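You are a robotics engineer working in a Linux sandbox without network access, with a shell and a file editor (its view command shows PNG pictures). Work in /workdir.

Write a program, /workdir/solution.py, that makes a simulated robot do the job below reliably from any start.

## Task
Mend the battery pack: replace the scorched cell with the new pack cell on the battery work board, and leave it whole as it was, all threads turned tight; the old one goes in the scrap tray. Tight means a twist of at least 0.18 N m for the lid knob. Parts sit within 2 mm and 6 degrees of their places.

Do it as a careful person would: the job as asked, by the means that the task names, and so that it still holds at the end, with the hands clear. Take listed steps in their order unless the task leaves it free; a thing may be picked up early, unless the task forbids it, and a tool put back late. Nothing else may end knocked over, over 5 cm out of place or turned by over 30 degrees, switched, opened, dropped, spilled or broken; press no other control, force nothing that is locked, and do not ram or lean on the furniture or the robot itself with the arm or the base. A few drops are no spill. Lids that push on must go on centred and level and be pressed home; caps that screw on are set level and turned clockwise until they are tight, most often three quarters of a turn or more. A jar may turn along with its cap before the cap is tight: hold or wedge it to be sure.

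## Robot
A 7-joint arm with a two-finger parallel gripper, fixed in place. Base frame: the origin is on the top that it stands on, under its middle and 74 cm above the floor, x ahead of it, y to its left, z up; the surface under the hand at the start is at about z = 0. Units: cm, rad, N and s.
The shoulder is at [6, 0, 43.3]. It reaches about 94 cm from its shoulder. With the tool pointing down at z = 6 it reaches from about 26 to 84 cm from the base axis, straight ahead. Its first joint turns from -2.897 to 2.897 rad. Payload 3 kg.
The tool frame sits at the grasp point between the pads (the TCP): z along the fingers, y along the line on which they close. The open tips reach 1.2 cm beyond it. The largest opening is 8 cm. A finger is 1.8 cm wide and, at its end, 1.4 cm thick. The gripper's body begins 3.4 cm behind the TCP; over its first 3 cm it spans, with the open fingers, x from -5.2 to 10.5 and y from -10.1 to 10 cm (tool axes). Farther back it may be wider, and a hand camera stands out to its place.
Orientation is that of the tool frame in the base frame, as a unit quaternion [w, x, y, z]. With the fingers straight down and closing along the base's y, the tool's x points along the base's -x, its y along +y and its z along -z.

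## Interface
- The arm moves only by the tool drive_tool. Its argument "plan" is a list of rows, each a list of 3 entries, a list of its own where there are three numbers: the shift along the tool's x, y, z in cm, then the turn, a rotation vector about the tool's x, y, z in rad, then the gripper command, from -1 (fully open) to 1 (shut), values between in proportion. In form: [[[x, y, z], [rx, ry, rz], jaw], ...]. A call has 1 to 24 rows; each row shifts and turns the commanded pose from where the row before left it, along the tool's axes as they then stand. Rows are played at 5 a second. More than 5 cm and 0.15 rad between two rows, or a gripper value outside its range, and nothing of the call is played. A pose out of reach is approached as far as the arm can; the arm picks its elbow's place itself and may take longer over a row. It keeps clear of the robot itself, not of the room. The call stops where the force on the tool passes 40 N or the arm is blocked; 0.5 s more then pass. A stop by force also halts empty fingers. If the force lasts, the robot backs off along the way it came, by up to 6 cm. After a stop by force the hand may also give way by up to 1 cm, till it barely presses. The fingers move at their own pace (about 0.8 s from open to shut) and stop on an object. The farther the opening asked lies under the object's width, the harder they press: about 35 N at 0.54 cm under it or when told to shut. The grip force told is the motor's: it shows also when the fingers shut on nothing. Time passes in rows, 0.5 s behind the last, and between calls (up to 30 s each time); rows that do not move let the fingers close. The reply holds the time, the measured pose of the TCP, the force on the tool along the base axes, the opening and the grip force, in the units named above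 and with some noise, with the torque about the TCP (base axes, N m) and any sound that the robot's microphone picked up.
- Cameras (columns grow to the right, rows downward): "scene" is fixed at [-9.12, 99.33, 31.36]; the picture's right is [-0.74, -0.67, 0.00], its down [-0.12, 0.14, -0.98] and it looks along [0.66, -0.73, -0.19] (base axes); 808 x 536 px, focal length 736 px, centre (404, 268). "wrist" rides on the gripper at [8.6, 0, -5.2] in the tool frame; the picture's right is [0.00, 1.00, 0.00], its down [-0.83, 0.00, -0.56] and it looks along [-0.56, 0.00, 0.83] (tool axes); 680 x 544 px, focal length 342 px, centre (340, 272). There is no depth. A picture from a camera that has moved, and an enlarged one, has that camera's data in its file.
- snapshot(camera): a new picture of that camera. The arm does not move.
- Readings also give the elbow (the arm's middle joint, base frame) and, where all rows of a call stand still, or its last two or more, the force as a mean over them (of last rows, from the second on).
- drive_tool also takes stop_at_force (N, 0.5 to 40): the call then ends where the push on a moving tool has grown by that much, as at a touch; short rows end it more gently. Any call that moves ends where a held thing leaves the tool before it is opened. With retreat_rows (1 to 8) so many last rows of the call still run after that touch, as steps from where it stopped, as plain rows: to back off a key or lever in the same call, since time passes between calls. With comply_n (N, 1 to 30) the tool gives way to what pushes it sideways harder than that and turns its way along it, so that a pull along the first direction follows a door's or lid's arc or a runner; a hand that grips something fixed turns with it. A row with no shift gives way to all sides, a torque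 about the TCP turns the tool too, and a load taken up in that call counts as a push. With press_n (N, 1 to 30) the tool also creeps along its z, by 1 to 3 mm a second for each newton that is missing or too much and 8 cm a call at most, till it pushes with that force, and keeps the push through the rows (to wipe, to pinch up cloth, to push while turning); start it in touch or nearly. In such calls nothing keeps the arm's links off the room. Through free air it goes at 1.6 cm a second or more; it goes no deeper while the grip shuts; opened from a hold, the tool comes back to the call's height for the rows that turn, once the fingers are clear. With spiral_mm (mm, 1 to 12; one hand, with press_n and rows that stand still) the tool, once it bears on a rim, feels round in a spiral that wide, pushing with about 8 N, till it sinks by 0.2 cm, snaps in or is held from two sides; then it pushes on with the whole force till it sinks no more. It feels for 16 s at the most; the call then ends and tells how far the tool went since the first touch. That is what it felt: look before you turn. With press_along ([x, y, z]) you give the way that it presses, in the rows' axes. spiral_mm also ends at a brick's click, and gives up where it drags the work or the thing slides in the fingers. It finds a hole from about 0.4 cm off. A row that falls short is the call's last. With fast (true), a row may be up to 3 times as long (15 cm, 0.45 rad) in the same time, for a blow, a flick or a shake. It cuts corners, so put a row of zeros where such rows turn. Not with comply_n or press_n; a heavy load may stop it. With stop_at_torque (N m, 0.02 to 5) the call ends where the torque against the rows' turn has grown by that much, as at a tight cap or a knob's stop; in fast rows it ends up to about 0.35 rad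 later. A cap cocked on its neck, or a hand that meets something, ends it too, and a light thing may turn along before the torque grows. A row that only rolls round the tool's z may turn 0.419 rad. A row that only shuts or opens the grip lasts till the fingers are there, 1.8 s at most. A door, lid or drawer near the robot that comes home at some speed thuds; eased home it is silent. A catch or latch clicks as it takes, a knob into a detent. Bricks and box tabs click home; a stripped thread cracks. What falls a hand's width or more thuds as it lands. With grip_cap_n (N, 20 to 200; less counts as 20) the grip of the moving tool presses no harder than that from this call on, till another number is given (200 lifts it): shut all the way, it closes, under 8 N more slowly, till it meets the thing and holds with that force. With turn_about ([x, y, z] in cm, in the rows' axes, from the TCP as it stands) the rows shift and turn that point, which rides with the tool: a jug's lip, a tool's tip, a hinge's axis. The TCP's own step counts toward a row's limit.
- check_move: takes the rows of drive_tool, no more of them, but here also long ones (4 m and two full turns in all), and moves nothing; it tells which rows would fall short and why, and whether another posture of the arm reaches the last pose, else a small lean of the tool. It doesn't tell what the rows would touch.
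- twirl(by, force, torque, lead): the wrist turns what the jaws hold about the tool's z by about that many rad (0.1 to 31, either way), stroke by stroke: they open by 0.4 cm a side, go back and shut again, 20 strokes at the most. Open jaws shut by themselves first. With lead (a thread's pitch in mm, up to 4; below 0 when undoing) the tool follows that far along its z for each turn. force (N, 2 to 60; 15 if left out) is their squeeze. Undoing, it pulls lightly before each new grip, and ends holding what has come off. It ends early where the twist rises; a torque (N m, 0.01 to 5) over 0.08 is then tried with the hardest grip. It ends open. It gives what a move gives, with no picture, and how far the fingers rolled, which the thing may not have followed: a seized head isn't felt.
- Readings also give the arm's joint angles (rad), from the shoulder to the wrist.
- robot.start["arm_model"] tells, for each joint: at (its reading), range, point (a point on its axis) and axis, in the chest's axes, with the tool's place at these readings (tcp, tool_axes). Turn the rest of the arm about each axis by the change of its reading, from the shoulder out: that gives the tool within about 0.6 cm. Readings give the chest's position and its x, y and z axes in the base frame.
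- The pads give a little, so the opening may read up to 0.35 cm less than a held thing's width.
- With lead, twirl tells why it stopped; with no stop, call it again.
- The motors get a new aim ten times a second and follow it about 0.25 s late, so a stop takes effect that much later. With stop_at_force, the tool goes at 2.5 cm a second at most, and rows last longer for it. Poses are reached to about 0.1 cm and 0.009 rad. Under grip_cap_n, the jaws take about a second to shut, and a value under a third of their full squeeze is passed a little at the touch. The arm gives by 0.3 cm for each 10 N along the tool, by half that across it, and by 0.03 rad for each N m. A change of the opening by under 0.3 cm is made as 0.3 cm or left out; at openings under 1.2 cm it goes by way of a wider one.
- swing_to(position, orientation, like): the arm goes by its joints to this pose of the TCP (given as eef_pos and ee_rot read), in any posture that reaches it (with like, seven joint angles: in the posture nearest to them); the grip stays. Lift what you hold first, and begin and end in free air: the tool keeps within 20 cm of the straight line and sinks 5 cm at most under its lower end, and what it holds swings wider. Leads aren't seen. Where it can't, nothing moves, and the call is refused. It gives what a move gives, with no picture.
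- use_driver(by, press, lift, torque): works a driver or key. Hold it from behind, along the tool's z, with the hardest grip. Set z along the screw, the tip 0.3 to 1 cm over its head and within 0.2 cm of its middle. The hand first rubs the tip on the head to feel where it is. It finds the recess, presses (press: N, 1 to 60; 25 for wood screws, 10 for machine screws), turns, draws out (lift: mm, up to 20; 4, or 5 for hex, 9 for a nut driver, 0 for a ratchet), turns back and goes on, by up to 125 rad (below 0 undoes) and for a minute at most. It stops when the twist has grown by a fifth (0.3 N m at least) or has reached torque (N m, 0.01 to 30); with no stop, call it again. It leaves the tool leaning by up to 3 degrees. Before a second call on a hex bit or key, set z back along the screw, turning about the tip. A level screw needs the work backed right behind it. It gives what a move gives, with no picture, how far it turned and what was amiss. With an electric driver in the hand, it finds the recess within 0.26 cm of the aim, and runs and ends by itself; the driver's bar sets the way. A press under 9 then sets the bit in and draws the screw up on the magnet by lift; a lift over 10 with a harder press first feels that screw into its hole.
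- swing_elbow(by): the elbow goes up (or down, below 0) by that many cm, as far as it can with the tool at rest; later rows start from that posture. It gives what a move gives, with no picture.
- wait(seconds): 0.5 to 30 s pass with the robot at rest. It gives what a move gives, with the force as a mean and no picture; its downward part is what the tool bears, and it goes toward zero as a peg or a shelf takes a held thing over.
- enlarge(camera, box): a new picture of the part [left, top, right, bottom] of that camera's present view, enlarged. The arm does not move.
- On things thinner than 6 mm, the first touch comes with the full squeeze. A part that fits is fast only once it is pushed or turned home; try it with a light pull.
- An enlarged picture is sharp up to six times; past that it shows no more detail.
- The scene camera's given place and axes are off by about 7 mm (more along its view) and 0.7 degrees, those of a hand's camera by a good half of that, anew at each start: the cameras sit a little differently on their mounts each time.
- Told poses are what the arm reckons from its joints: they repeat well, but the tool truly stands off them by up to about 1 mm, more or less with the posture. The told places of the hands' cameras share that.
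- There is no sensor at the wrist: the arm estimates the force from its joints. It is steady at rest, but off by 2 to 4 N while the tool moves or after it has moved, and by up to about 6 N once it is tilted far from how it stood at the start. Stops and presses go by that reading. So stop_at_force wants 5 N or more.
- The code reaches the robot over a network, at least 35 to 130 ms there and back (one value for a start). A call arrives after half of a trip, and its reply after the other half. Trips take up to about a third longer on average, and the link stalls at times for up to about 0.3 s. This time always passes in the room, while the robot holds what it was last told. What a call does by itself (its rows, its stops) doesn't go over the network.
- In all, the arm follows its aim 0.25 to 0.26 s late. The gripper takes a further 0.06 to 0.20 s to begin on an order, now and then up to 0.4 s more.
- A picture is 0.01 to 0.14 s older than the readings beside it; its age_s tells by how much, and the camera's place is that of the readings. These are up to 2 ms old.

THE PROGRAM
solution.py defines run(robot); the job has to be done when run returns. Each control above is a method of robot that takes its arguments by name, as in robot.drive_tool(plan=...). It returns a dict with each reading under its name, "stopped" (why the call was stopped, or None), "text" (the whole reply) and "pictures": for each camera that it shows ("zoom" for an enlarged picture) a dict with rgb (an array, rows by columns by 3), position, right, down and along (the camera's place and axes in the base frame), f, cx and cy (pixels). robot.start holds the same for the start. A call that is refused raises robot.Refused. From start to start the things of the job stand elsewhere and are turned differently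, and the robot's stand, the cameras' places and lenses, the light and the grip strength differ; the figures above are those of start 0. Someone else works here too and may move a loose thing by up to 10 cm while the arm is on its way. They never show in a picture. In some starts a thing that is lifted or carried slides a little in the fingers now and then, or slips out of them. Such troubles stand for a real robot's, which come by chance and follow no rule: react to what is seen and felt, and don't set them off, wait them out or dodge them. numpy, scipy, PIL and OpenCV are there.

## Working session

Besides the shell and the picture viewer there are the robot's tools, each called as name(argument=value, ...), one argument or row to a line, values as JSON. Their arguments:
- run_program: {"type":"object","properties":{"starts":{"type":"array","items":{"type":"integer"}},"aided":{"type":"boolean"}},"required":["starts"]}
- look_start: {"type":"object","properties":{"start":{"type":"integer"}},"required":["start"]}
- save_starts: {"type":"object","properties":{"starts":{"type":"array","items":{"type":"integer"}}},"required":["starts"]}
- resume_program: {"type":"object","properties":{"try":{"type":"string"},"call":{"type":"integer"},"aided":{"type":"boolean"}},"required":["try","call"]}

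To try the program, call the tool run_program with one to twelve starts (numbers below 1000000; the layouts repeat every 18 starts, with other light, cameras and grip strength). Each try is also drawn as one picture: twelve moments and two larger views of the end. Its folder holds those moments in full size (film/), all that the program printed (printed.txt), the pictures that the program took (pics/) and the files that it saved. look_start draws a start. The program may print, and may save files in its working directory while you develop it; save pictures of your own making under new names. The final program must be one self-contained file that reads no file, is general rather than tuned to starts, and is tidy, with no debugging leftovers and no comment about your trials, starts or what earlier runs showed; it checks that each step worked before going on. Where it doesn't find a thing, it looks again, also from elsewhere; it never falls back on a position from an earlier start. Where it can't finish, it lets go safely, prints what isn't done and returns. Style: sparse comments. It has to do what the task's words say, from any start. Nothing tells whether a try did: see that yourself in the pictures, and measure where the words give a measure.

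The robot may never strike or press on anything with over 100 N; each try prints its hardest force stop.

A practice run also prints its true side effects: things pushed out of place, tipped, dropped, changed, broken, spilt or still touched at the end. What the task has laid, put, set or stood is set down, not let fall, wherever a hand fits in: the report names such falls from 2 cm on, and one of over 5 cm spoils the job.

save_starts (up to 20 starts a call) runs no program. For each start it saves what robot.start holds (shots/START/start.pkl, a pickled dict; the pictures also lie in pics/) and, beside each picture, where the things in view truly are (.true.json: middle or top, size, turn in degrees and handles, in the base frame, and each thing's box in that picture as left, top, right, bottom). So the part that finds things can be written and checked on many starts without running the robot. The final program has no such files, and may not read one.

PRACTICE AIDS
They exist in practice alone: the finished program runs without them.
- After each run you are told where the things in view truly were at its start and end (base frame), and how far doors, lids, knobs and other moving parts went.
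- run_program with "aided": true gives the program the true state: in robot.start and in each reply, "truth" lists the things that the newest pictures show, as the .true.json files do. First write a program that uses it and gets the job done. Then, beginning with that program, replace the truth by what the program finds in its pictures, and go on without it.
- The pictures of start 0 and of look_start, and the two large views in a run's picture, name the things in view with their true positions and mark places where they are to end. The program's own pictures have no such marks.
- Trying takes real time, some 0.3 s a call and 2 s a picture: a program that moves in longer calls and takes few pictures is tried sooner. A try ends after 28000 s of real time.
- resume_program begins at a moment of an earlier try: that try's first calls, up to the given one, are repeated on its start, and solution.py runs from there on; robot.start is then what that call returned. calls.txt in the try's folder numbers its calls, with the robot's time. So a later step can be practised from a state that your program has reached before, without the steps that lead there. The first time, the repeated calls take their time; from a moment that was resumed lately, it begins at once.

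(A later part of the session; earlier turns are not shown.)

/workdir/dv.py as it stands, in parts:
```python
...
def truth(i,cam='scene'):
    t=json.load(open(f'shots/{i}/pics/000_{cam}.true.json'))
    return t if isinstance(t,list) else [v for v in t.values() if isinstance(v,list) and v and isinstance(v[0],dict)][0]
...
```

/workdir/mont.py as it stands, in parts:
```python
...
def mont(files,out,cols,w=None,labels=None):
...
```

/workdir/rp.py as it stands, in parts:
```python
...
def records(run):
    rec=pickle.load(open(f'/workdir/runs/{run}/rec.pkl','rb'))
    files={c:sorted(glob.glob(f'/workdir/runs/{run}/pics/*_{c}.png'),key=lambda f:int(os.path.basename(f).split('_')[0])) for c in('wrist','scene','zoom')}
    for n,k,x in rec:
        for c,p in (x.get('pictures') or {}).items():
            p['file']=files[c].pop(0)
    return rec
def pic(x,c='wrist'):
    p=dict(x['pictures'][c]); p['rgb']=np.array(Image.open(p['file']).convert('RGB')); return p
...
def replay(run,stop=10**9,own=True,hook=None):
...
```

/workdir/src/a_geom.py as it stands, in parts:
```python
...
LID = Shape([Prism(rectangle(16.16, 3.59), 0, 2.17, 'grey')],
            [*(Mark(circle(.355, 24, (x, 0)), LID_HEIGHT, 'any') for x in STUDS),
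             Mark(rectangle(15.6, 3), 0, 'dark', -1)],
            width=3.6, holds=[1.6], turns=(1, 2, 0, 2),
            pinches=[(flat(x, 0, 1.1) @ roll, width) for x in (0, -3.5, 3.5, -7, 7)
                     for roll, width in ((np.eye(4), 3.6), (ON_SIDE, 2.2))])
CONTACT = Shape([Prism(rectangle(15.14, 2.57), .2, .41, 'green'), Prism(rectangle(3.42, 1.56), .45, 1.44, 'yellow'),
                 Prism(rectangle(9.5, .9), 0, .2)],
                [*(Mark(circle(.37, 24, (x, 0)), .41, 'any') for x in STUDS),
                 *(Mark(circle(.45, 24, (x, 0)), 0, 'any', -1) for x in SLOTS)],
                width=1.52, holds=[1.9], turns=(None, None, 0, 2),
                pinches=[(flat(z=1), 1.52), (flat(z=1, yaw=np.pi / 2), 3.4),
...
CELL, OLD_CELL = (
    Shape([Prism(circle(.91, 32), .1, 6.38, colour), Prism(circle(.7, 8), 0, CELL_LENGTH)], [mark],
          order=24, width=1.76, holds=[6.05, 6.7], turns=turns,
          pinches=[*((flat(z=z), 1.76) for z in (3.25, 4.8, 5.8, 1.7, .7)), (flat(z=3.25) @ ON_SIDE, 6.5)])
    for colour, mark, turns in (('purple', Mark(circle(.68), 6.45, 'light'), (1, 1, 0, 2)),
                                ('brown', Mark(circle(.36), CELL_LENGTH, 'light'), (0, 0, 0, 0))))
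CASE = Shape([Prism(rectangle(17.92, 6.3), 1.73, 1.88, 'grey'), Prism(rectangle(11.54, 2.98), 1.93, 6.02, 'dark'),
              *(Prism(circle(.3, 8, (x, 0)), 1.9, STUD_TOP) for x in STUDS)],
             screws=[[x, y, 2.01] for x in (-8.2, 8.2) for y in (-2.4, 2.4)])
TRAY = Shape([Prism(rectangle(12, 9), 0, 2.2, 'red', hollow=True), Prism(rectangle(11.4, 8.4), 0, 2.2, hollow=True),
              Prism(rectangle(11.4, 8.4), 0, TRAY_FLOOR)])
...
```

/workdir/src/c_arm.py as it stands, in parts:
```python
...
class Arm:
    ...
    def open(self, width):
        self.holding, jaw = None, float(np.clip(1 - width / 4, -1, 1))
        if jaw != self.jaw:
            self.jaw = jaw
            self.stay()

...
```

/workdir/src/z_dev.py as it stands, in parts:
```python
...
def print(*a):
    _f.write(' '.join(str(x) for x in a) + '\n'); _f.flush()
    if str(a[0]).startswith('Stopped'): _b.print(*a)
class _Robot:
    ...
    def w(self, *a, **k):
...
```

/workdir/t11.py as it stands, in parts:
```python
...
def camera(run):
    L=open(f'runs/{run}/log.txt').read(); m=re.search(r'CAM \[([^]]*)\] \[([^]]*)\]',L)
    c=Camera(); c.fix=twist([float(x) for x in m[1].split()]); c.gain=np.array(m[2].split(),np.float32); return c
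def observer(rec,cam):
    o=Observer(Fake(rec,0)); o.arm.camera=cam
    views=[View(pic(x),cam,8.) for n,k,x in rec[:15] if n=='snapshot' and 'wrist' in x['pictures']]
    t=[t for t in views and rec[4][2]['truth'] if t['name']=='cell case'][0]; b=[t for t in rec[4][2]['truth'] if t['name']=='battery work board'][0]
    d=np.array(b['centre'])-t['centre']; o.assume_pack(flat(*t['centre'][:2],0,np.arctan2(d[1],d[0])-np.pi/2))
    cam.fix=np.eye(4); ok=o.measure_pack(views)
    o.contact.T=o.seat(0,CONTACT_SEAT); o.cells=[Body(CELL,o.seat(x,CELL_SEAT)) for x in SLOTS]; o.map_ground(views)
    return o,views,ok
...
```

```bash
cd /workdir && cat > seg.sh <<'E'
#!/bin/bash
# seg.sh run from to : log between calls
awk -v a=$2 -v b=$3 '/^#/{n=substr($1,2)+0} n>=a&&n<=b' runs/$1/log.txt | grep -v "^>>\|snapshot\|^TRUTH" | sed 's/np.float64//g; s/array//g; s/  */ /g; s/ e \[[^]]*\] \[[^]]*\]//; s/ q7 [-0-9.]*//; s/cpu [0-9.]*//; s/stop_at_//' | cut -c1-${4:-150}
E
chmod +x seg.sh; ./seg.sh 015_start14 412 474 | grep -v "drive 1 \|swing"; echo ======; ./seg.sh 015_start2 190 212 | grep -v "drive 1 "
```

```text
#413 624.5 drive 17 [ -4.09 -20.9 16.53] w2.11 F [-0.9, 0.9, -2.4] -0.24 g 4.02 0.1 
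#414 626.9 drive 9 [ -7.03 -10.9 12.02] w2.12 F [-0.8, 0.5, 0.9] -0.18 g 4.02 0.0 
#415 630.3 drive 14 {'force': 14} [ -7.02 -10.95 6.04] w2.14 F [-0.7, 2.3, 1.2] -0.29 g 4.02 0.1 
 fit measure [0.62]
<< measure first lid knob True [ -7.83 -8.22 1.47 -96.65 180. ] 
#417 633.9 drive 14 {'force': 10} [-7.7 -8.42 1.65] w2.15 F [-2.2, -0.4, 0.7] -0.4 g 4.02 0.0 
#418 635.2 drive 2 [-7.71 -8.44 1.76] w2.15 F [-2.1, -0.2, 0.8] -0.46 g 2.65 33.8 
 fit seize [0.38]
 fit fit_grip [0.49]
<< seize first lid knob True [ -7.78 -8.14 1.47 -96.87 180. ]  grip [ 0.1 -0.01 -0.37 -55.6 -141.2 ] seen [ -0.32 -0.04 -0.12 -50.46 -135.4 ] 0.49
#420 636.8 drive 4 [-7.73 -8.42 2.72] w2.15 F [-1.2, 0.5, 1.4] -0.38 g 2.65 33.8 
<< take first lid knob True [ -7.78 -8.14 1.47 -96.87 180. ] 
#421 642.2 drive 24 [ -6.8 -22.47 4.21] w0.14 F [-1.4, 1.8, -0.5] -0.15 g 2.65 34.0 
#422 644.8 drive 10 [ -7.97 -24.9 4.17] w-1.08 F [-0.9, -0.6, -0.6] -0.19 g 2.65 34.3 
#424 648.8 drive 10 [ -7.93 -10.01 4.18] w-1.08 F [-0.1, -0.5, 0.0] -0.38 g 2.65 33.9 
 fit fit_grip [0.31]
 fit fit_grip [0.42]
 fit fit_grip [0.44]
<< check_grip first lid knob [ -7.97 -9.79 3.85 84.02 105.2 ]  grip [ 0.1 -0.01 -0.37 -55.6 -141.2 ] seen [ -0.32 -0.04 -0.12 -50.46 -135.4 ] 0.49
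#427 651.3 drive 5 {'force': 12} [ -7.93 -10. 2.75] w-1.07 F [-0.2, 0.8, 0.5] -0.28 g 2.65 34.1 
#428 653.1 drive 6 {'force': 8} [ -7.92 -10.01 1.84] w-1.07 F [0.3, -0.8, 1.0] -0.34 g 2.65 33.9 
#430 655.8 drive 6 [ -7.96 -13.2 5.02] w-1.09 F [-0.7, 1.0, -0.6] -0.4 g 4.06 0.0 
 fit measure [0.45]
<< measure first lid knob False [-7.95 -9.82 1.28 90.08 90. ] 
#432 661.1 drive 23 [-7.95 -9.04 17.04] w-2.10 F [-0.5, -0.4, -0.5] -0.3 g 4.06 0.1 
#437 667.8 drive 18 [-7.89 -9.1 16.99] w0.00 F [-1.8, -0.5, -1.0] -0.19 g 4.06 0.0 
#441 673.7 drive 18 [-7.93 -9.13 17.02] w2.10 F [-1.5, 2.2, -0.9] -0.22 g 4.06 0.0 
<< look_closely 
<< search first lid knob [ -7.86 -10.19 1.28 91.09 90. ] 
<< set_down first lid knob True [ -7.86 -10.19 1.28 91.09 90. ] 
<< rearrange first lid knob True [ -7.86 -10.19 1.28 91.09 90. ] 
<< pick first lid knob [ -7.86 -10.19 1.28 91.09 90. ] 
<< screw_on first lid knob False [ -7.86 -10.19 1.28 91.09 90. ] 
#446 683.3 drive 7 [ 0.03 0.06 16.97] w2.47 F [-1.3, 0.5, -2.8] -0.17 g 4.06 0.0 
#448 685.2 drive 2 [ 0.02 0.03 16.46] w2.47 F [-0.5, 1.6, -1.2] -0.25 g 4.06 0.1 
 fit measure [1.]
<< measure case True [0. 0.02 0. 0.2 0. ] 
#451 690.2 drive 10 [-7.82 -9.57 16.51] w1.65 F [-1.9, 1.8, -1.7] -0.12 g 4.06 0.0 
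#452 691.4 drive 3 [-7.79 -9.51 12.01] w1.65 F [-2.4, -0.4, -1.8] -0.14 g 4.06 0.1 
#453 694.5 drive 13 {'force': 14} [-7.81 -9.6 6.67] w1.65 F [-0.8, 2.0, -1.7] -0.05 g 4.06 0.1 
 fit measure [0.64]
<< measure first lid knob True [ -7.84 -10.04 1.28 90.9 90. ] 
#455 698.1 drive 14 {'force': 10} [-7.74 -9.48 1.67] w1.65 F [1.5, -0.6, -0.2] -0.18 g 4.06 0.0 
#457 700.0 drive 2 [-7.83 -9.4 1.69] w1.65 F [1.1, -0.6, -0.9] -0.24 g 2.65 34.0 
 fit seize [0.51]
 fit fit_grip [0.57]
<< seize first lid knob True [-7.82 -9.98 1.28 91.43 90. ]  grip [-0.63 -0.01 -0.4 17.22 88.65] seen [-0.75 -0.01 -0.32 18.04 88.3 ] 0.57
#459 701.7 drive 5 [-7.86 -9.33 3.17] w1.65 F [-2.1, 0.8, -2.0] -0.15 g 2.65 34.8 
<< take first lid knob True [-7.82 -9.98 1.28 91.43 90. ] 
#460 706.9 drive 22 [-12.94 -13.95 6.85] w-0.60 F [0.5, 1.9, -1.2] -0.13 g 2.65 34.0 
#463 710.9 drive 8 {'force': 14} [-12.96 -13.99 3.91] w-0.60 F [-2.3, 0.6, -0.6] -0.16 g 2.65 34.1 
 fit fit_grip [0.46]
 fit fit_grip [0.47]
 fit fit_grip [0.47]
<< check_grip first lid knob [-13.45 -13.53 3.49 -44.47 89.76]  grip [-0.63 -0.01 -0.4 17.22 88.65] seen [-0.75 -0.01 -0.32 18.04 88.3 ] 0.57
#465 712.7 drive 5 {'force': 12} [-12.98 -13.98 2.52] w-0.60 F [-0.8, 2.1, 1.2] -0.16 g 2.65 34.2 
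#466 714.5 drive 5 {'force': 8} [-13.02 -14.03 1.68] w-0.60 F [-0.9, 1.7, 0.8] -0.26 g 2.65 33.8 stopped in row 5: the force on the tool changed by as
#468 717.3 drive 6 [-12.93 -13.99 6.18] w-0.60 F [-0.6, 1.7, -2.6] -0.06 g 4.06 0.0 
 fit measure [0.63]
<< measure first lid knob True [-13.56 -13.48 1.28 -45.72 90. ] 
<< set_down first lid knob True [-13.56 -13.48 1.28 -45.72 90. ] 
<< rearrange first lid knob True [-13.56 -13.48 1.28 -45.72 90. ] 
<< pick first lid knob [-13.56 -13.48 1.28 -45.72 90. ] 
<< screw_on first lid knob False [-13.56 -13.48 1.28 -45.72 90. ] 
#470 720.6 drive 13 [-0. 0.07 16.48] w-0.17 F [-0.5, 1.9, -0.9] -0.32 g 4.06 0.0 
 fit measure [1.]
<< measure case True [0.06 0.04 0. 0.14 0. ] 
#474 725.7 drive 10 [ 0.36 -27.64 16.55] w-0.68 F [-0.3, 0.2, -0.2] -0.23 g 4.06 0.1 
======
#191 317.1 drive 14 [17.95 2.21 27.9 ] w-0.35 F [-2.1, -0.6, 0.2] -0.11 g 2.95 0.0 
#195 320.9 drive 8 [ 8.05 -13.98 28. ] w-0.04 F [0.4, 2.5, 0.7] -0.21 g 2.95 0.1 
#196 322.0 drive 2 [ 8.05 -13.97 27.99] w-0.04 F [0.3, 2.6, 0.8] -0.21 g 2.95 0.0 
#199 325.5 drive 10 [-10.1 4.06 27.9 ] w-0.16 F [-1.3, -1.0, 2.0] -0.22 g 2.95 0.1 
#203 331.9 drive 21 [ 9.97 4.19 27.88] w2.31 F [0.7, -0.1, 1.4] -0.09 g 2.95 0.1 
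#204 333.2 swing 0 {'by': 30} [ 9.92 4.1 27.91] w2.31 F [0.5, 0.1, 2.2] -0.05 g 2.95 0.1 out of reach, approached as far as the arm can: row 1
#205 334.1 drive 2 [ 9.94 4.12 27.9 ] w2.31 F [0.4, 0.5, 2.2] -0.03 g 2.95 0.1 
#208 339.8 drive 21 [-38.05 0.01 27.91] w0.39 F [1.5, -0.9, 1.9] -0.03 g 2.95 0.0 
Stopped: a place cannot be looked at. Not done: take off the contact board; tell which cell is scorched; put the scorched cell in the tray; put the ne
<< withdraw 
END 211 calls 816 s real
```

```bash
cd /workdir && ./seg.sh 015_start2 150 176 | grep -v "drive 1 \|swing"; cat dv.py mont.py
```

```text
#150 252.2 drive 5 {'force': 12} [-19.22 -19. 2.37] w0.22 F [1.7, 0.4, 1.8] -0.08 g 3.55 43.3 
#151 253.7 drive 5 {'force': 8} [-19.16 -19.06 1.68] w0.22 F [-1.4, 0.2, 3.6] -0.12 g 3.55 44.1 
#153 257.1 drive 6 [-19.13 -19.02 6. ] w0.22 F [-2.9, -0.8, -0.4] -0.05 g 4.94 0.0 
 fit measure [0.94]
<< measure lid True [-19.2 -18.97 0. -0.17 0. ] 
<< set_down lid True [-19.2 -18.97 0. -0.17 0. ] 
<< park lid [-19.2 -18.97 0. -0.17 0. ] 
<< remove lid True [-19.2 -18.97 0. -0.17 0. ] 
#156 261.9 drive 15 [ 0.03 0.07 15.53] w-0.21 F [0.2, -1.6, 1.2] 0.0 g 2.95 0.0 
 fit measure [0.05]
<< measure contact board False [ 0.01 -0. 8.7 -0.02 0. ] 
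#158 266.0 drive 17 [ 0.02 0.03 17.03] w-2.11 F [-1.4, -1.5, 1.1] 0.03 g 2.95 0.0 
#160 270.3 drive 18 [-0.02 0.02 17.06] w-0.00 F [0.4, 1.5, 2.7] 0.01 g 2.95 0.1 
#162 274.6 drive 18 [-0.02 0.01 17.07] w2.09 F [-1.2, -1.1, 0.3] -0.15 g 2.95 0.0 
<< look_closely 
#165 277.9 drive 6 [-0.06 0.08 27.91] w2.09 F [0.6, -0.1, 0.7] -0.23 g 2.95 0.0 
#169 284.9 drive 24 [-0.02 0.05 27.94] w-1.01 F [1.1, 2.2, 1.3] -0.16 g 2.95 0.1 
#170 286.7 drive 6 [-0.02 0.08 27.9 ] w-1.68 F [-0.3, -0.6, 0.3] -0.12 g 2.95 0.1 
#174 293.7 drive 24 [ -0.06 -12.89 27.94] w1.52 F [-0.2, -0.9, 0.9] -0.16 g 2.95 0.1 
import pickle,numpy as np,cv2
from mont import mont
from scipy.spatial.transform import Rotation as Rot
RUNS=['007_start4','007_start6','007_start7','007_start22','007_start24','007_start25','006_start3','006_start6']
def load(r): return pickle.load(open(f'runs/{r}/log.pkl','rb'))
def crop(im,u,v,h,s=4):
    M=np.array([[1/s,0,u-h],[0,1/s,v-h]],float)
    return cv2.warpAffine(im,M,(int(2*h*s),int(2*h*s)),flags=cv2.INTER_CUBIC|cv2.WARP_INVERSE_MAP)
import json,time
np.set_printoptions(suppress=True,linewidth=200,precision=3)
def lib(*names):
    g={}
    for n in names: exec(compile(open(f'src/{n}.py').read(),f'src/{n}.py','exec'),g)
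    return g
def truth(i,cam='scene'):
    t=json.load(open(f'shots/{i}/pics/000_{cam}.true.json'))
    return t if isinstance(t,list) else [v for v in t.values() if isinstance(v,list) and v and isinstance(v[0],dict)][0]
def th(tr,name): return [t for t in tr if t['name']==name]
def overlay(g,view,bodies,others=(),reach=.08,s=2):
    im=cv2.resize(np.clip(view.rgb,0,255).astype(np.uint8),None,fx=s,fy=s,interpolation=cv2.INTER_CUBIC)
    for b in bodies:
        rows,n=g['observe'](view,b,[o for o in (*bodies,*others) if o is not b],reach)
        uv=view.project(g['apply'](b.T,rows[:,:3])); m=((uv-rows[:,3:5])*rows[:,5:7]).sum(1)
        for p,r,mm in zip(uv,rows,m):
            cv2.circle(im,tuple((((p+.5)*s-.5)*16).astype(int)),14,(0,255,0) if r[7]>.3 and abs(mm)<1.2 else (255,255,0) if r[7]>.3 else (0,128,255),-1,cv2.LINE_AA,4)
    c=cv2.resize(view.clear(),None,fx=s,fy=s); im[(c>.2)&(c<.8)]=(255,0,255)
    return im
import sys
from PIL import Image, ImageDraw
def mont(files,out,cols,w=None,labels=None):
    ims=[Image.open(f).convert('RGB') if isinstance(f,str) else (f if isinstance(f,Image.Image) else Image.fromarray(f)) for f in files]
    if w: ims=[i.resize((w,int(i.height*w/i.width)),Image.LANCZOS) for i in ims]
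    W=max(i.width for i in ims);H=max(i.height for i in ims)
    rows=(len(ims)+cols-1)//cols
    M=Image.new('RGB',(W*cols,H*rows))
    for k,i in enumerate(ims):
        M.paste(i,((k%cols)*W,(k//cols)*H))
        if labels: ImageDraw.Draw(M).text(((k%cols)*W+3,(k//cols)*H+3),str(labels[k]),fill=(255,255,0))
    M.save(out)
if __name__=='__main__':
    mont(sys.argv[4:],sys.argv[1],int(sys.argv[2]),int(sys.argv[3]) or None,[f[-28:] for f in sys.argv[4:]])
```

```bash
cd /workdir && python3 - <<'E'
from rp import *
rec=records('015_start2')
idx=[i for i in range(125,166) if rec[i][2].get('pictures') and 'wrist' in rec[i][2]['pictures'] and rec[i][0]=='snapshot']
print(idx)
mont([pic(rec[i][2])['rgb'] for i in idx[-8:]],'v/a.png',4,480,idx[-8:])
for i in idx[-8:]: print(i,[(t['name'],t['centre'],t.get('tilt')) for t in rec[i][2]['truth'] if 'contact' in t['name']])
E
./seg.sh 015_start2 134 150 | grep -v "drive 1 \|swing"
```

```text
[125, 129, 134, 139, 144, 149, 154, 157, 159, 161, 164]
139 []
144 []
149 [('contact board', [67.6, -14.1, 3.1], 0)]
154 [('contact board', [67.6, -14.1, 0.8], 0)]
157 []
159 []
161 []
164 []
<< look_closely 
<< search second lid knob [ 4.6 -10.37 0. 22.53 0. ] 
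<< remove second lid knob True [ 4.6 -10.37 0. 22.53 0. ] 
#136 230.4 drive 17 [ 0. 0.02 21.06] w-0.21 F [1.6, -0.4, 2.6] 0.04 g 4.99 0.1 
#137 231.9 drive 5 [ 0.02 0.03 14.99] w-0.21 F [-0.7, -2.0, 3.9] -0.15 g 4.99 0.0 
 fit measure [0.92]
<< measure lid True [-0.07 -0.03 8.5 -0. 0. ] 
#140 236.2 drive 14 {'force': 10} [-0.1 -0.03 9.98] w-0.21 F [-0.6, 0.4, 1.7] -0.06 g 4.99 0.1 
#143 239.5 drive 2 [-0.03 -0.07 10.15] w-0.21 F [-0.2, -0.1, -0.1] -0.18 g 3.55 43.9 
 fit seize [0.81]
 fit fit_grip [0.81]
<< seize lid True [-0.05 -0.03 8.5 0.01 0. ]  grip [ 0.12 0.01 -1.6 0.34 0.04] seen [ 0.16 0.01 -1.61 0.34 0.21] 0.81
#145 241.8 drive 8 [-0.02 -0.08 13.67] w-0.21 F [-1.6, -1.5, 1.8] -0.19 g 3.55 44.2 
<< take lid True [-0.05 -0.03 8.5 0.01 0. ] 
<< pick lid [-0.05 -0.03 8.5 0.01 0. ] 
#146 245.1 drive 13 [-19.22 -18.93 13.76] w0.22 F [-1.2, -0.9, -0.3] -0.06 g 3.55 44.1 
#147 246.1 drive 2 [-19.15 -19.01 12.1 ] w0.22 F [1.8, -0.8, -0.2] -0.11 g 3.55 43.8 
#148 250.4 drive 19 {'force': 14} [-19.16 -19. 3.81] w0.22 F [0.4, -1.3, 1.4] 0.01 g 3.55 43.6 
 fit fit_grip [0.74]
 fit fit_grip [0.81]
 fit fit_grip [0.75]
<< check_grip lid [-19.15 -18.97 2.14 -0.22 0.34]  grip [ 0.12 0.01 -1.6 0.34 0.04] seen [ 0.16 0.01 -1.61 0.34 0.21] 0.81
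#150 252.2 drive 5 {'force': 12} [-19.22 -19. 2.37] w0.22 F [1.7, 0.4, 1.8] -0.08 g 3.55 43.3 
```

View /workdir/v/a.png

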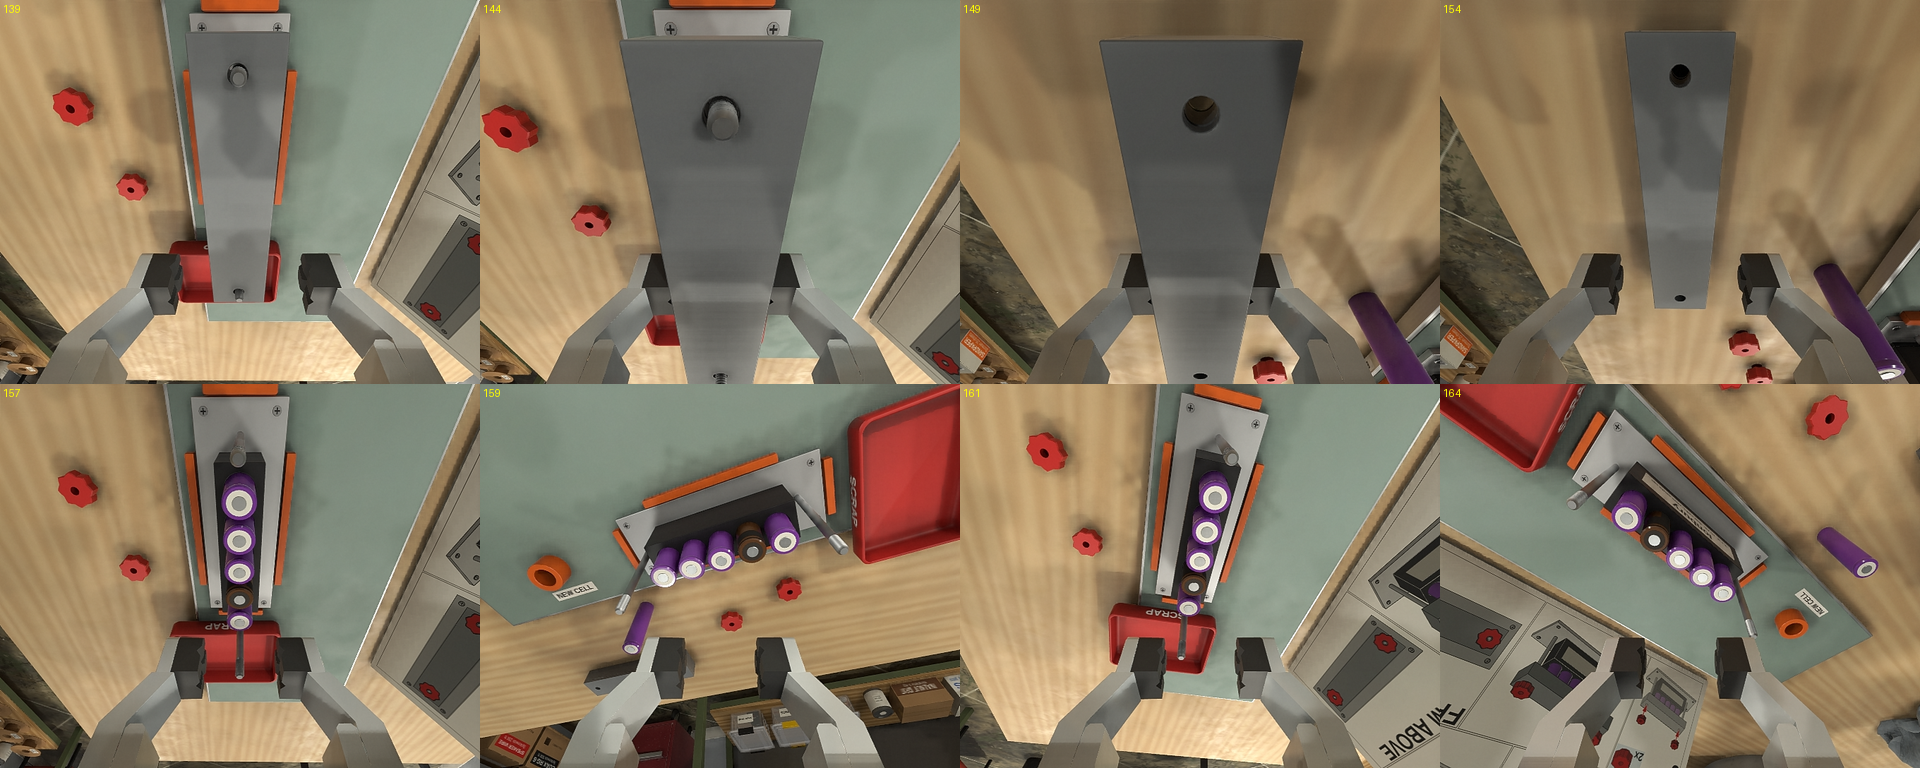

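```bash
cd /workdir && for f in runs/0{09,12,14,15}_start*/log.txt; do python3 - $f <<'E'
import sys,re
L=open(sys.argv[1]).read().split('\n')
for i,l in enumerate(L):
    if l.startswith('<< seize lid True'):
        j=max(k for k in range(i) if L[k].startswith('#') and 'drive' in L[k])
        k=min(k for k in range(i,len(L)) if L[k].startswith('#') and 'drive' in L[k])
        f=lambda s:re.sub(r' +',' ',re.sub(r' w.*F',' F',s))[:75]
        print(sys.argv[1][5:-8],f(L[j]),'|',f(L[k])[-38:],re.sub(r' +',' ',l)[17:48]); break
E
done
```

```text
009_start0 #112 200.3 drive 2 [-0.08 -0.1 10.09] F [-1.6, 1.5, 0.2] -0.01 g 3.56 34.8  | ] F [-2.1, 1.2, -1.6] 0.08 g 3.56 35.0  [-0.06 -0.03 8.53 0.03 0.06] c
009_start15 #102 190.5 drive 2 [-0.02 0.07 10.15] F [0.4, -0.4, 0.6] 0.06 g 3.56 37.3 q | F [1.1, -1.2, -1.5] -0.03 g 3.6 36.8 q  [-0.11 0.03 8.59 -0.38 0.12] c
009_start16 #95 188.5 drive 2 [ 0.05 -0.07 10.01] F [0.6, 1.9, 0.7] -0.05 g 3.55 43.0 q |  F [1.0, 0.5, -3.3] -0.16 g 3.59 42.8   [ 0. -0.03 8.46 -0.01 0.05] cp
009_start3 #105 192.5 drive 2 [-0.1 -0.05 10.08] F [-1.4, -0.9, -1.2] -0.1 g 3.53 42.6 | ] F [-0.8, -0.3, -1.0] -0.01 g 3.53 42  [-0.09 -0.06 8.57 0.21 0.14] c
009_start7 #103 192.2 drive 2 [-0.07 0.09 10.23] F [0.5, -0.4, -0.1] -0.09 g 3.55 34.8 |  F [0.0, 0.1, -1.3] -0.06 g 3.55 34.9   [-0. 0. 8.57 -0.23 0.37] cpu 0
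009_start8 #107 198.2 drive 2 [-0.03 -0.11 10.02] F [0.2, -0.2, -0.5] -0.12 g 3.55 36. | ] F [-0.5, -0.2, -2.3] -0.05 g 3.59 36  [-0.03 -0.06 8.47 0.12 0.24] c
012_start15 #127 229.9 drive 2 [-0.06 0.01 10.04] F [2.4, 0.1, 1.3] 0.06 g 3.56 36.9 q7 |  F [0.9, -0.1, -0.5] 0.02 g 3.61 36.8   [-0.08 -0.05 8.5 -0.13 0. ] cp
012_start16 #121 228.8 drive 2 [ 0.08 -0.05 10.08] F [0.3, 1.5, -0.1] 0.02 g 3.55 43.1  | ] F [0.4, 2.2, -2.7] -0.2 g 3.59 42.8   [-0.05 -0.01 8.5 0.29 0. ] cpu
012_start2 #119 209.4 drive 2 [ 0.04 -0.07 10.09] F [1.8, -0.6, 0.3] -0.05 g 3.55 44.2 | ] F [1.3, -1.3, 0.5] -0.11 g 3.6 43.9   [-0. -0.04 8.5 0.07 0. ] cpu 0
012_start3 #121 210.7 drive 2 [ 0.05 -0.05 10.08] F [-0.5, -0.6, -0.2] 0.04 g 3.53 42. | ] F [-0.5, -0.8, -0.1] -0.16 g 3.53 42  [-0.12 -0.08 8.5 0.15 0. ] cpu
012_start5 #114 211.9 drive 2 [-0.11 -0.08 10.08] F [-0.5, -0.4, -1.2] 0.19 g 3.57 31. | ] F [-0.3, 0.1, -0.9] -0.06 g 3.6 30.7  [-0.07 -0.01 8.5 -0.6 0. ] cpu
012_start7 #124 218.0 drive 2 [-0.03 0.11 10.07] F [-0.4, 0.1, -0.8] -0.09 g 3.56 35.3 |  F [0.3, -0.4, -1.3] -0.1 g 3.6 35.4 q  [-0.02 0.03 8.5 -0.05 0. ] cpu
014_start10 #132 218.7 drive 2 [ 0.06 -0.08 10.11] F [-0.4, 0.5, -2.5] -0.1 g 3.55 33.2 |  F [-1.6, 0.1, -3.0] -0.24 g 3.55 33.5  [-0.05 0. 8.5 -0.36 0. ] cpu 0
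014_start15 #136 239.2 drive 2 [-0.03 0.05 10.1 ] F [2.5, 0.0, 1.1] 0.01 g 3.56 37.5 q7 |  F [0.1, 0.7, -1.2] -0.11 g 3.6 37.1 q  [-0.05 -0.03 8.5 0.05 0. ] cpu
014_start16 #139 245.5 drive 2 [-0. -0.07 10.11] F [0.9, 1.5, -0.3] -0.03 g 3.55 43.6 q | F [2.0, 0.9, -1.0] -0.2 g 3.55 43.6 q7  [-0.05 -0.02 8.5 0.39 0. ] cpu
014_start3 #138 222.2 drive 2 [ 0. -0.06 10.05] F [-0.3, 0.0, -1.0] -0.13 g 3.55 42.7  | ] F [-1.3, -0.4, -1.6] -0.11 g 3.59 43  [-0.05 -0.07 8.5 0.54 0. ] cpu
014_start8 #140 230.2 drive 2 [-0.06 -0.14 10.11] F [-0.2, 0.7, -0.2] 0.05 g 3.55 35.8 | ] F [0.1, 1.2, -3.0] 0.04 g 3.55 36.1   [-0.01 -0.05 8.5 0.17 0. ] cpu
014_start9 #139 221.8 drive 2 [-0.05 0.08 10.05] F [-0.8, 0.2, 0.2] -0.01 g 3.57 31.3  | [-1.6, -0.2, -0.7] -0.05 g 3.59 30.7 q  [-0.01 -0. 8.5 -0.02 0. ] cpu 
015_start0 #131 222.1 drive 2 [-0.12 -0.09 9.98] F [-0.7, 1.6, -0.2] -0.08 g 3.56 35.1 | ] F [-1.2, 3.3, -2.6] 0.04 g 3.61 34.6  [-0.08 0.02 8.5 -0.4 0. ] cpu 
015_start1 #140 224.7 drive 2 [ 0.07 0.04 10.14] F [2.1, 0.5, -1.2] 0.04 g 3.55 29.5 q |  F [0.4, -0.2, -1.0] 0.06 g 3.55 28.7   [-0.03 -0.02 8.5 -0.48 0. ] cp
015_start11 #141 225.8 drive 2 [ 0.07 -0.05 10.07] F [0.1, 1.7, -0.4] 0.09 g 3.56 31.4  | ] F [1.6, 1.6, -1.3] -0.12 g 3.6 30.8   [-0.01 -0.08 8.5 0.17 0. ] cpu
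015_start12 #131 215.2 drive 2 [ 0. -0.14 10.16] F [-0.1, 0.2, 0.8] 0.07 g 3.54 38.0 q7 |  F [0.1, 0.8, -0.5] -0.05 g 3.54 37.3   [-0.03 -0.08 8.5 0.12 0. ] cpu
015_start13 #138 223.1 drive 2 [-0.06 0.01 10.02] F [0.4, -0.6, 0.5] 0.07 g 3.59 31.1 q | ] F [-0.3, -0.3, 0.6] 0.09 g 3.59 31.2  [-0.02 -0.02 8.5 -0.05 0. ] cp
015_start14 #140 227.4 drive 2 [ 0.11 -0.03 10.08] F [0.4, -0.5, -2.5] -0.17 g 3.55 34. | ] F [-0.9, 2.3, -2.1] -0.22 g 3.59 34.  [ 0.07 -0.02 8.5 0.1 0. ] cpu 
015_start17 #127 210.4 drive 2 [ 0.05 0.07 10.16] F [-0.4, -0.2, 0.1] 0.0 g 3.56 36.9 q |  F [-0.8, 0.3, -0.8] -0.06 g 3.59 36.8  [-0.02 -0.03 8.5 0.23 0. ] cpu
015_start2 #143 239.5 drive 2 [-0.03 -0.07 10.15] F [-0.2, -0.1, -0.1] -0.18 g 3.55 43 | ] F [-1.6, -1.5, 1.8] -0.19 g 3.55 44.  [-0.05 -0.03 8.5 0.01 0. ] cpu
015_start4 #139 230.3 drive 2 [-0.01 0.04 10.11] F [0.1, -1.3, 0.5] -0.05 g 3.58 31.8  |  F [-1.2, 0.4, -0.7] 0.09 g 3.6 31.7 q  [-0.02 -0.05 8.5 0.09 0. ] cpu
015_start6 #160 255.3 drive 2 [ 0.07 -0.02 10.13] F [3.6, 0.1, -1.2] -0.01 g 3.56 32.8 |  F [1.1, -1.6, -1.4] -0.14 g 5.02 0.2   [-0.03 -0.04 8.5 0.29 0. ] cpu
```

```bash
cd /workdir && cat > cap.py <<'E'
"""capture the inputs of recognise / measure in recorded runs"""
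import sys,pickle
from rp import *
out=[]
for run in sys.argv[2:]:
    state={}
    def hook(g):
        V=g['View']; vi=V.__init__
        def init(s,picture,camera,opening=None): vi(s,picture,camera,opening); s.pic={k:v for k,v in picture.items() if k!='rgb'}
        V.__init__=init
        def note(kind,job,shape,views,**k):
            r=job.robot; truth={}
            for i in range(max(r.n-14,0),r.n+1):
                if any(v.pic['file']==p.get('file') for v in views for p in (r.rec[i][2].get('pictures') or {}).values()):
                    for t in r.rec[i][2].get('truth') or ():
                        if 'centre' in t: truth[(t['name'],*np.round(t['centre']))]=t
            names='bench case tray lid contact new old'.split()
            out.append(dict(kind=kind,run=run,n=r.n,shape=[n for n in 'KNOB LID CONTACT CELL OLD_CELL TRAY CASE'.split() if g[n] is shape][0],
              views=[(v.pic,v.opening) for v in views],fix=job.arm.camera.fix,gain=job.arm.camera.gain,T={n:getattr(job,n).T for n in names},
              knobs=[k.T for k in job.knobs],cells=[c.T for c in job.cells],slot=job.slot,truth=list(truth.values()),held=job.held.name if job.held else None,**k))
        O=g['Observer']; rc,ms=O.recognise,O.measure
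        def recognise(job,shape,views,last=None):
            T=rc(job,shape,views,last); note('rec',job,shape,views,last=last,found=T); return T
        def measure(job,body,views,reach=.5):
            T=body.T; ok=ms(job,body,views,reach)
            if body.shape is not g['CASE']: note('meas',job,body.shape,views,last=T,found=body.T,ok=ok,name=body.name)
            return ok
        O.recognise,O.measure=recognise,measure
    job,g,rec=replay(run,hook=hook); print(run,job.robot.n,len(rec),len(out),flush=True)
pickle.dump(out,open(sys.argv[1],'wb'))
E
(python3 cap.py v/cap_a.pkl 015_start0 015_start1 015_start2 015_start4 015_start6 > v/a.txt 2>&1 &  python3 cap.py v/cap_b.pkl 015_start11 015_start12 015_start13 015_start14 015_start17 > v/b.txt 2>&1; wait); cat v/a.txt v/b.txt; cat t11.py | head -50
```

```text
Trouble repeated attempts failed
015_start0 470 472 29
Trouble repeated attempts failed
015_start1 495 497 70
Trouble a place cannot be looked at
015_start2 211 212 81
Trouble repeated attempts failed
015_start4 433 435 109
Trouble repeated attempts failed
015_start6 672 674 161
015_start11 783 785 40
015_start12 742 744 76
Trouble a lid knob does not come off
015_start13 488 490 105
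Trouble repeated attempts failed
015_start14 875 877 164
015_start17 708 710 201
import rp,dv,sys,re,ast,time
from rp import *
g=lib('a_geom','b_see','c_arm','d_world'); globals().update({k:v for k,v in g.items() if not k.startswith('__')})
def camera(run):
    L=open(f'runs/{run}/log.txt').read(); m=re.search(r'CAM \[([^]]*)\] \[([^]]*)\]',L)
    c=Camera(); c.fix=twist([float(x) for x in m[1].split()]); c.gain=np.array(m[2].split(),np.float32); return c
def observer(rec,cam):
    o=Observer(Fake(rec,0)); o.arm.camera=cam
    views=[View(pic(x),cam,8.) for n,k,x in rec[:15] if n=='snapshot' and 'wrist' in x['pictures']]
    t=[t for t in views and rec[4][2]['truth'] if t['name']=='cell case'][0]; b=[t for t in rec[4][2]['truth'] if t['name']=='battery work board'][0]
    d=np.array(b['centre'])-t['centre']; o.assume_pack(flat(*t['centre'][:2],0,np.arctan2(d[1],d[0])-np.pi/2))
    cam.fix=np.eye(4); ok=o.measure_pack(views)
    o.contact.T=o.seat(0,CONTACT_SEAT); o.cells=[Body(CELL,o.seat(x,CELL_SEAT)) for x in SLOTS]; o.map_ground(views)
    return o,views,ok
if __name__=='__main__':
  for s in map(int,sys.argv[1:]):
    run=f'010_start{s}'; rec=records(run); cam=camera(run); L=open(f'runs/{run}/log.txt').read().split('\n')
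    o,views,ok=observer(rec,cam); t0=time.time()
    for b in (o.tray,o.new): b.T=o.recognise(b.shape,views)
    print(s,ok,[(b.T is not None and o.local(b.middle).round(2),b.T is not None and round(np.degrees(tilt(b.T)))) for b in (o.tray,o.new)],round(time.time()-t0,1),'true new',[o.local(t['centre']).round(1) for t in rec[4][2]['truth'] if t['name']=='pack cell' and norm(o.local(t['centre'])[:2])>7])
    bodies=[*o.knobs,o.lid,o.contact,o.old,o.new]
    for j,l in enumerate(L):
        if l.startswith('DROP'):
            b=bodies.pop(0); i=int(l.split()[1])
            idx=[int(x.split()[1]) for x in L[j:j+40] if x.startswith('VIEW')][:3]
            b.T=None
            if b is o.old: o.cells.pop(3)
            if len(idx)<3: continue
            views=[View(pic(rec[k][2]),cam,8.) for k in idx]; t0=time.time()
            r=o.rough_poses(b.shape,[View(pic(rec[i][2]),cam,8.)]); r=r[0] or r[1]; t1=time.time()
            b.T=o.recognise(b.shape,views)
            ts=[t for k in idx[::-1]+[i] for t in rec[k][2]['truth'] if t['name']=={'lid':'pack lid','new cell':'pack cell'}.get(b.name,b.name)]
            pickle.dump((b.T,idx),open(f'v/r_{s}_{i}.pkl','wb'))
            if b.T is not None and ts:
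                t=min(ts,key=lambda t:norm(t['centre']-b.middle)//1); e=b.middle-t['centre']; tl=round(np.degrees(tilt(b.T)))
                bad=norm(e)>.3 or min(abs(tl-t['tilt']),abs(180-tl-t['tilt']) if b.shape.order>8 else 999)>8
                print('  ','BAD' if bad else 'ok ',b.name,i,'rough',r and (round(r[0][0],2),round(norm(apply(r[0][1],b.shape.middle)-t['centre']),1)),'err',e.round(2),'tilt',tl,t['tilt'],o.local(b.middle).round(1),round(t1-t0,1),round(time.time()-t1,1))
            else: print('   NOT FOUND',b.name,i,'rough',r and round(r[0][0],2),[(o.local(t['centre']).round(1),t['tilt']) for t in ts][:2])
```

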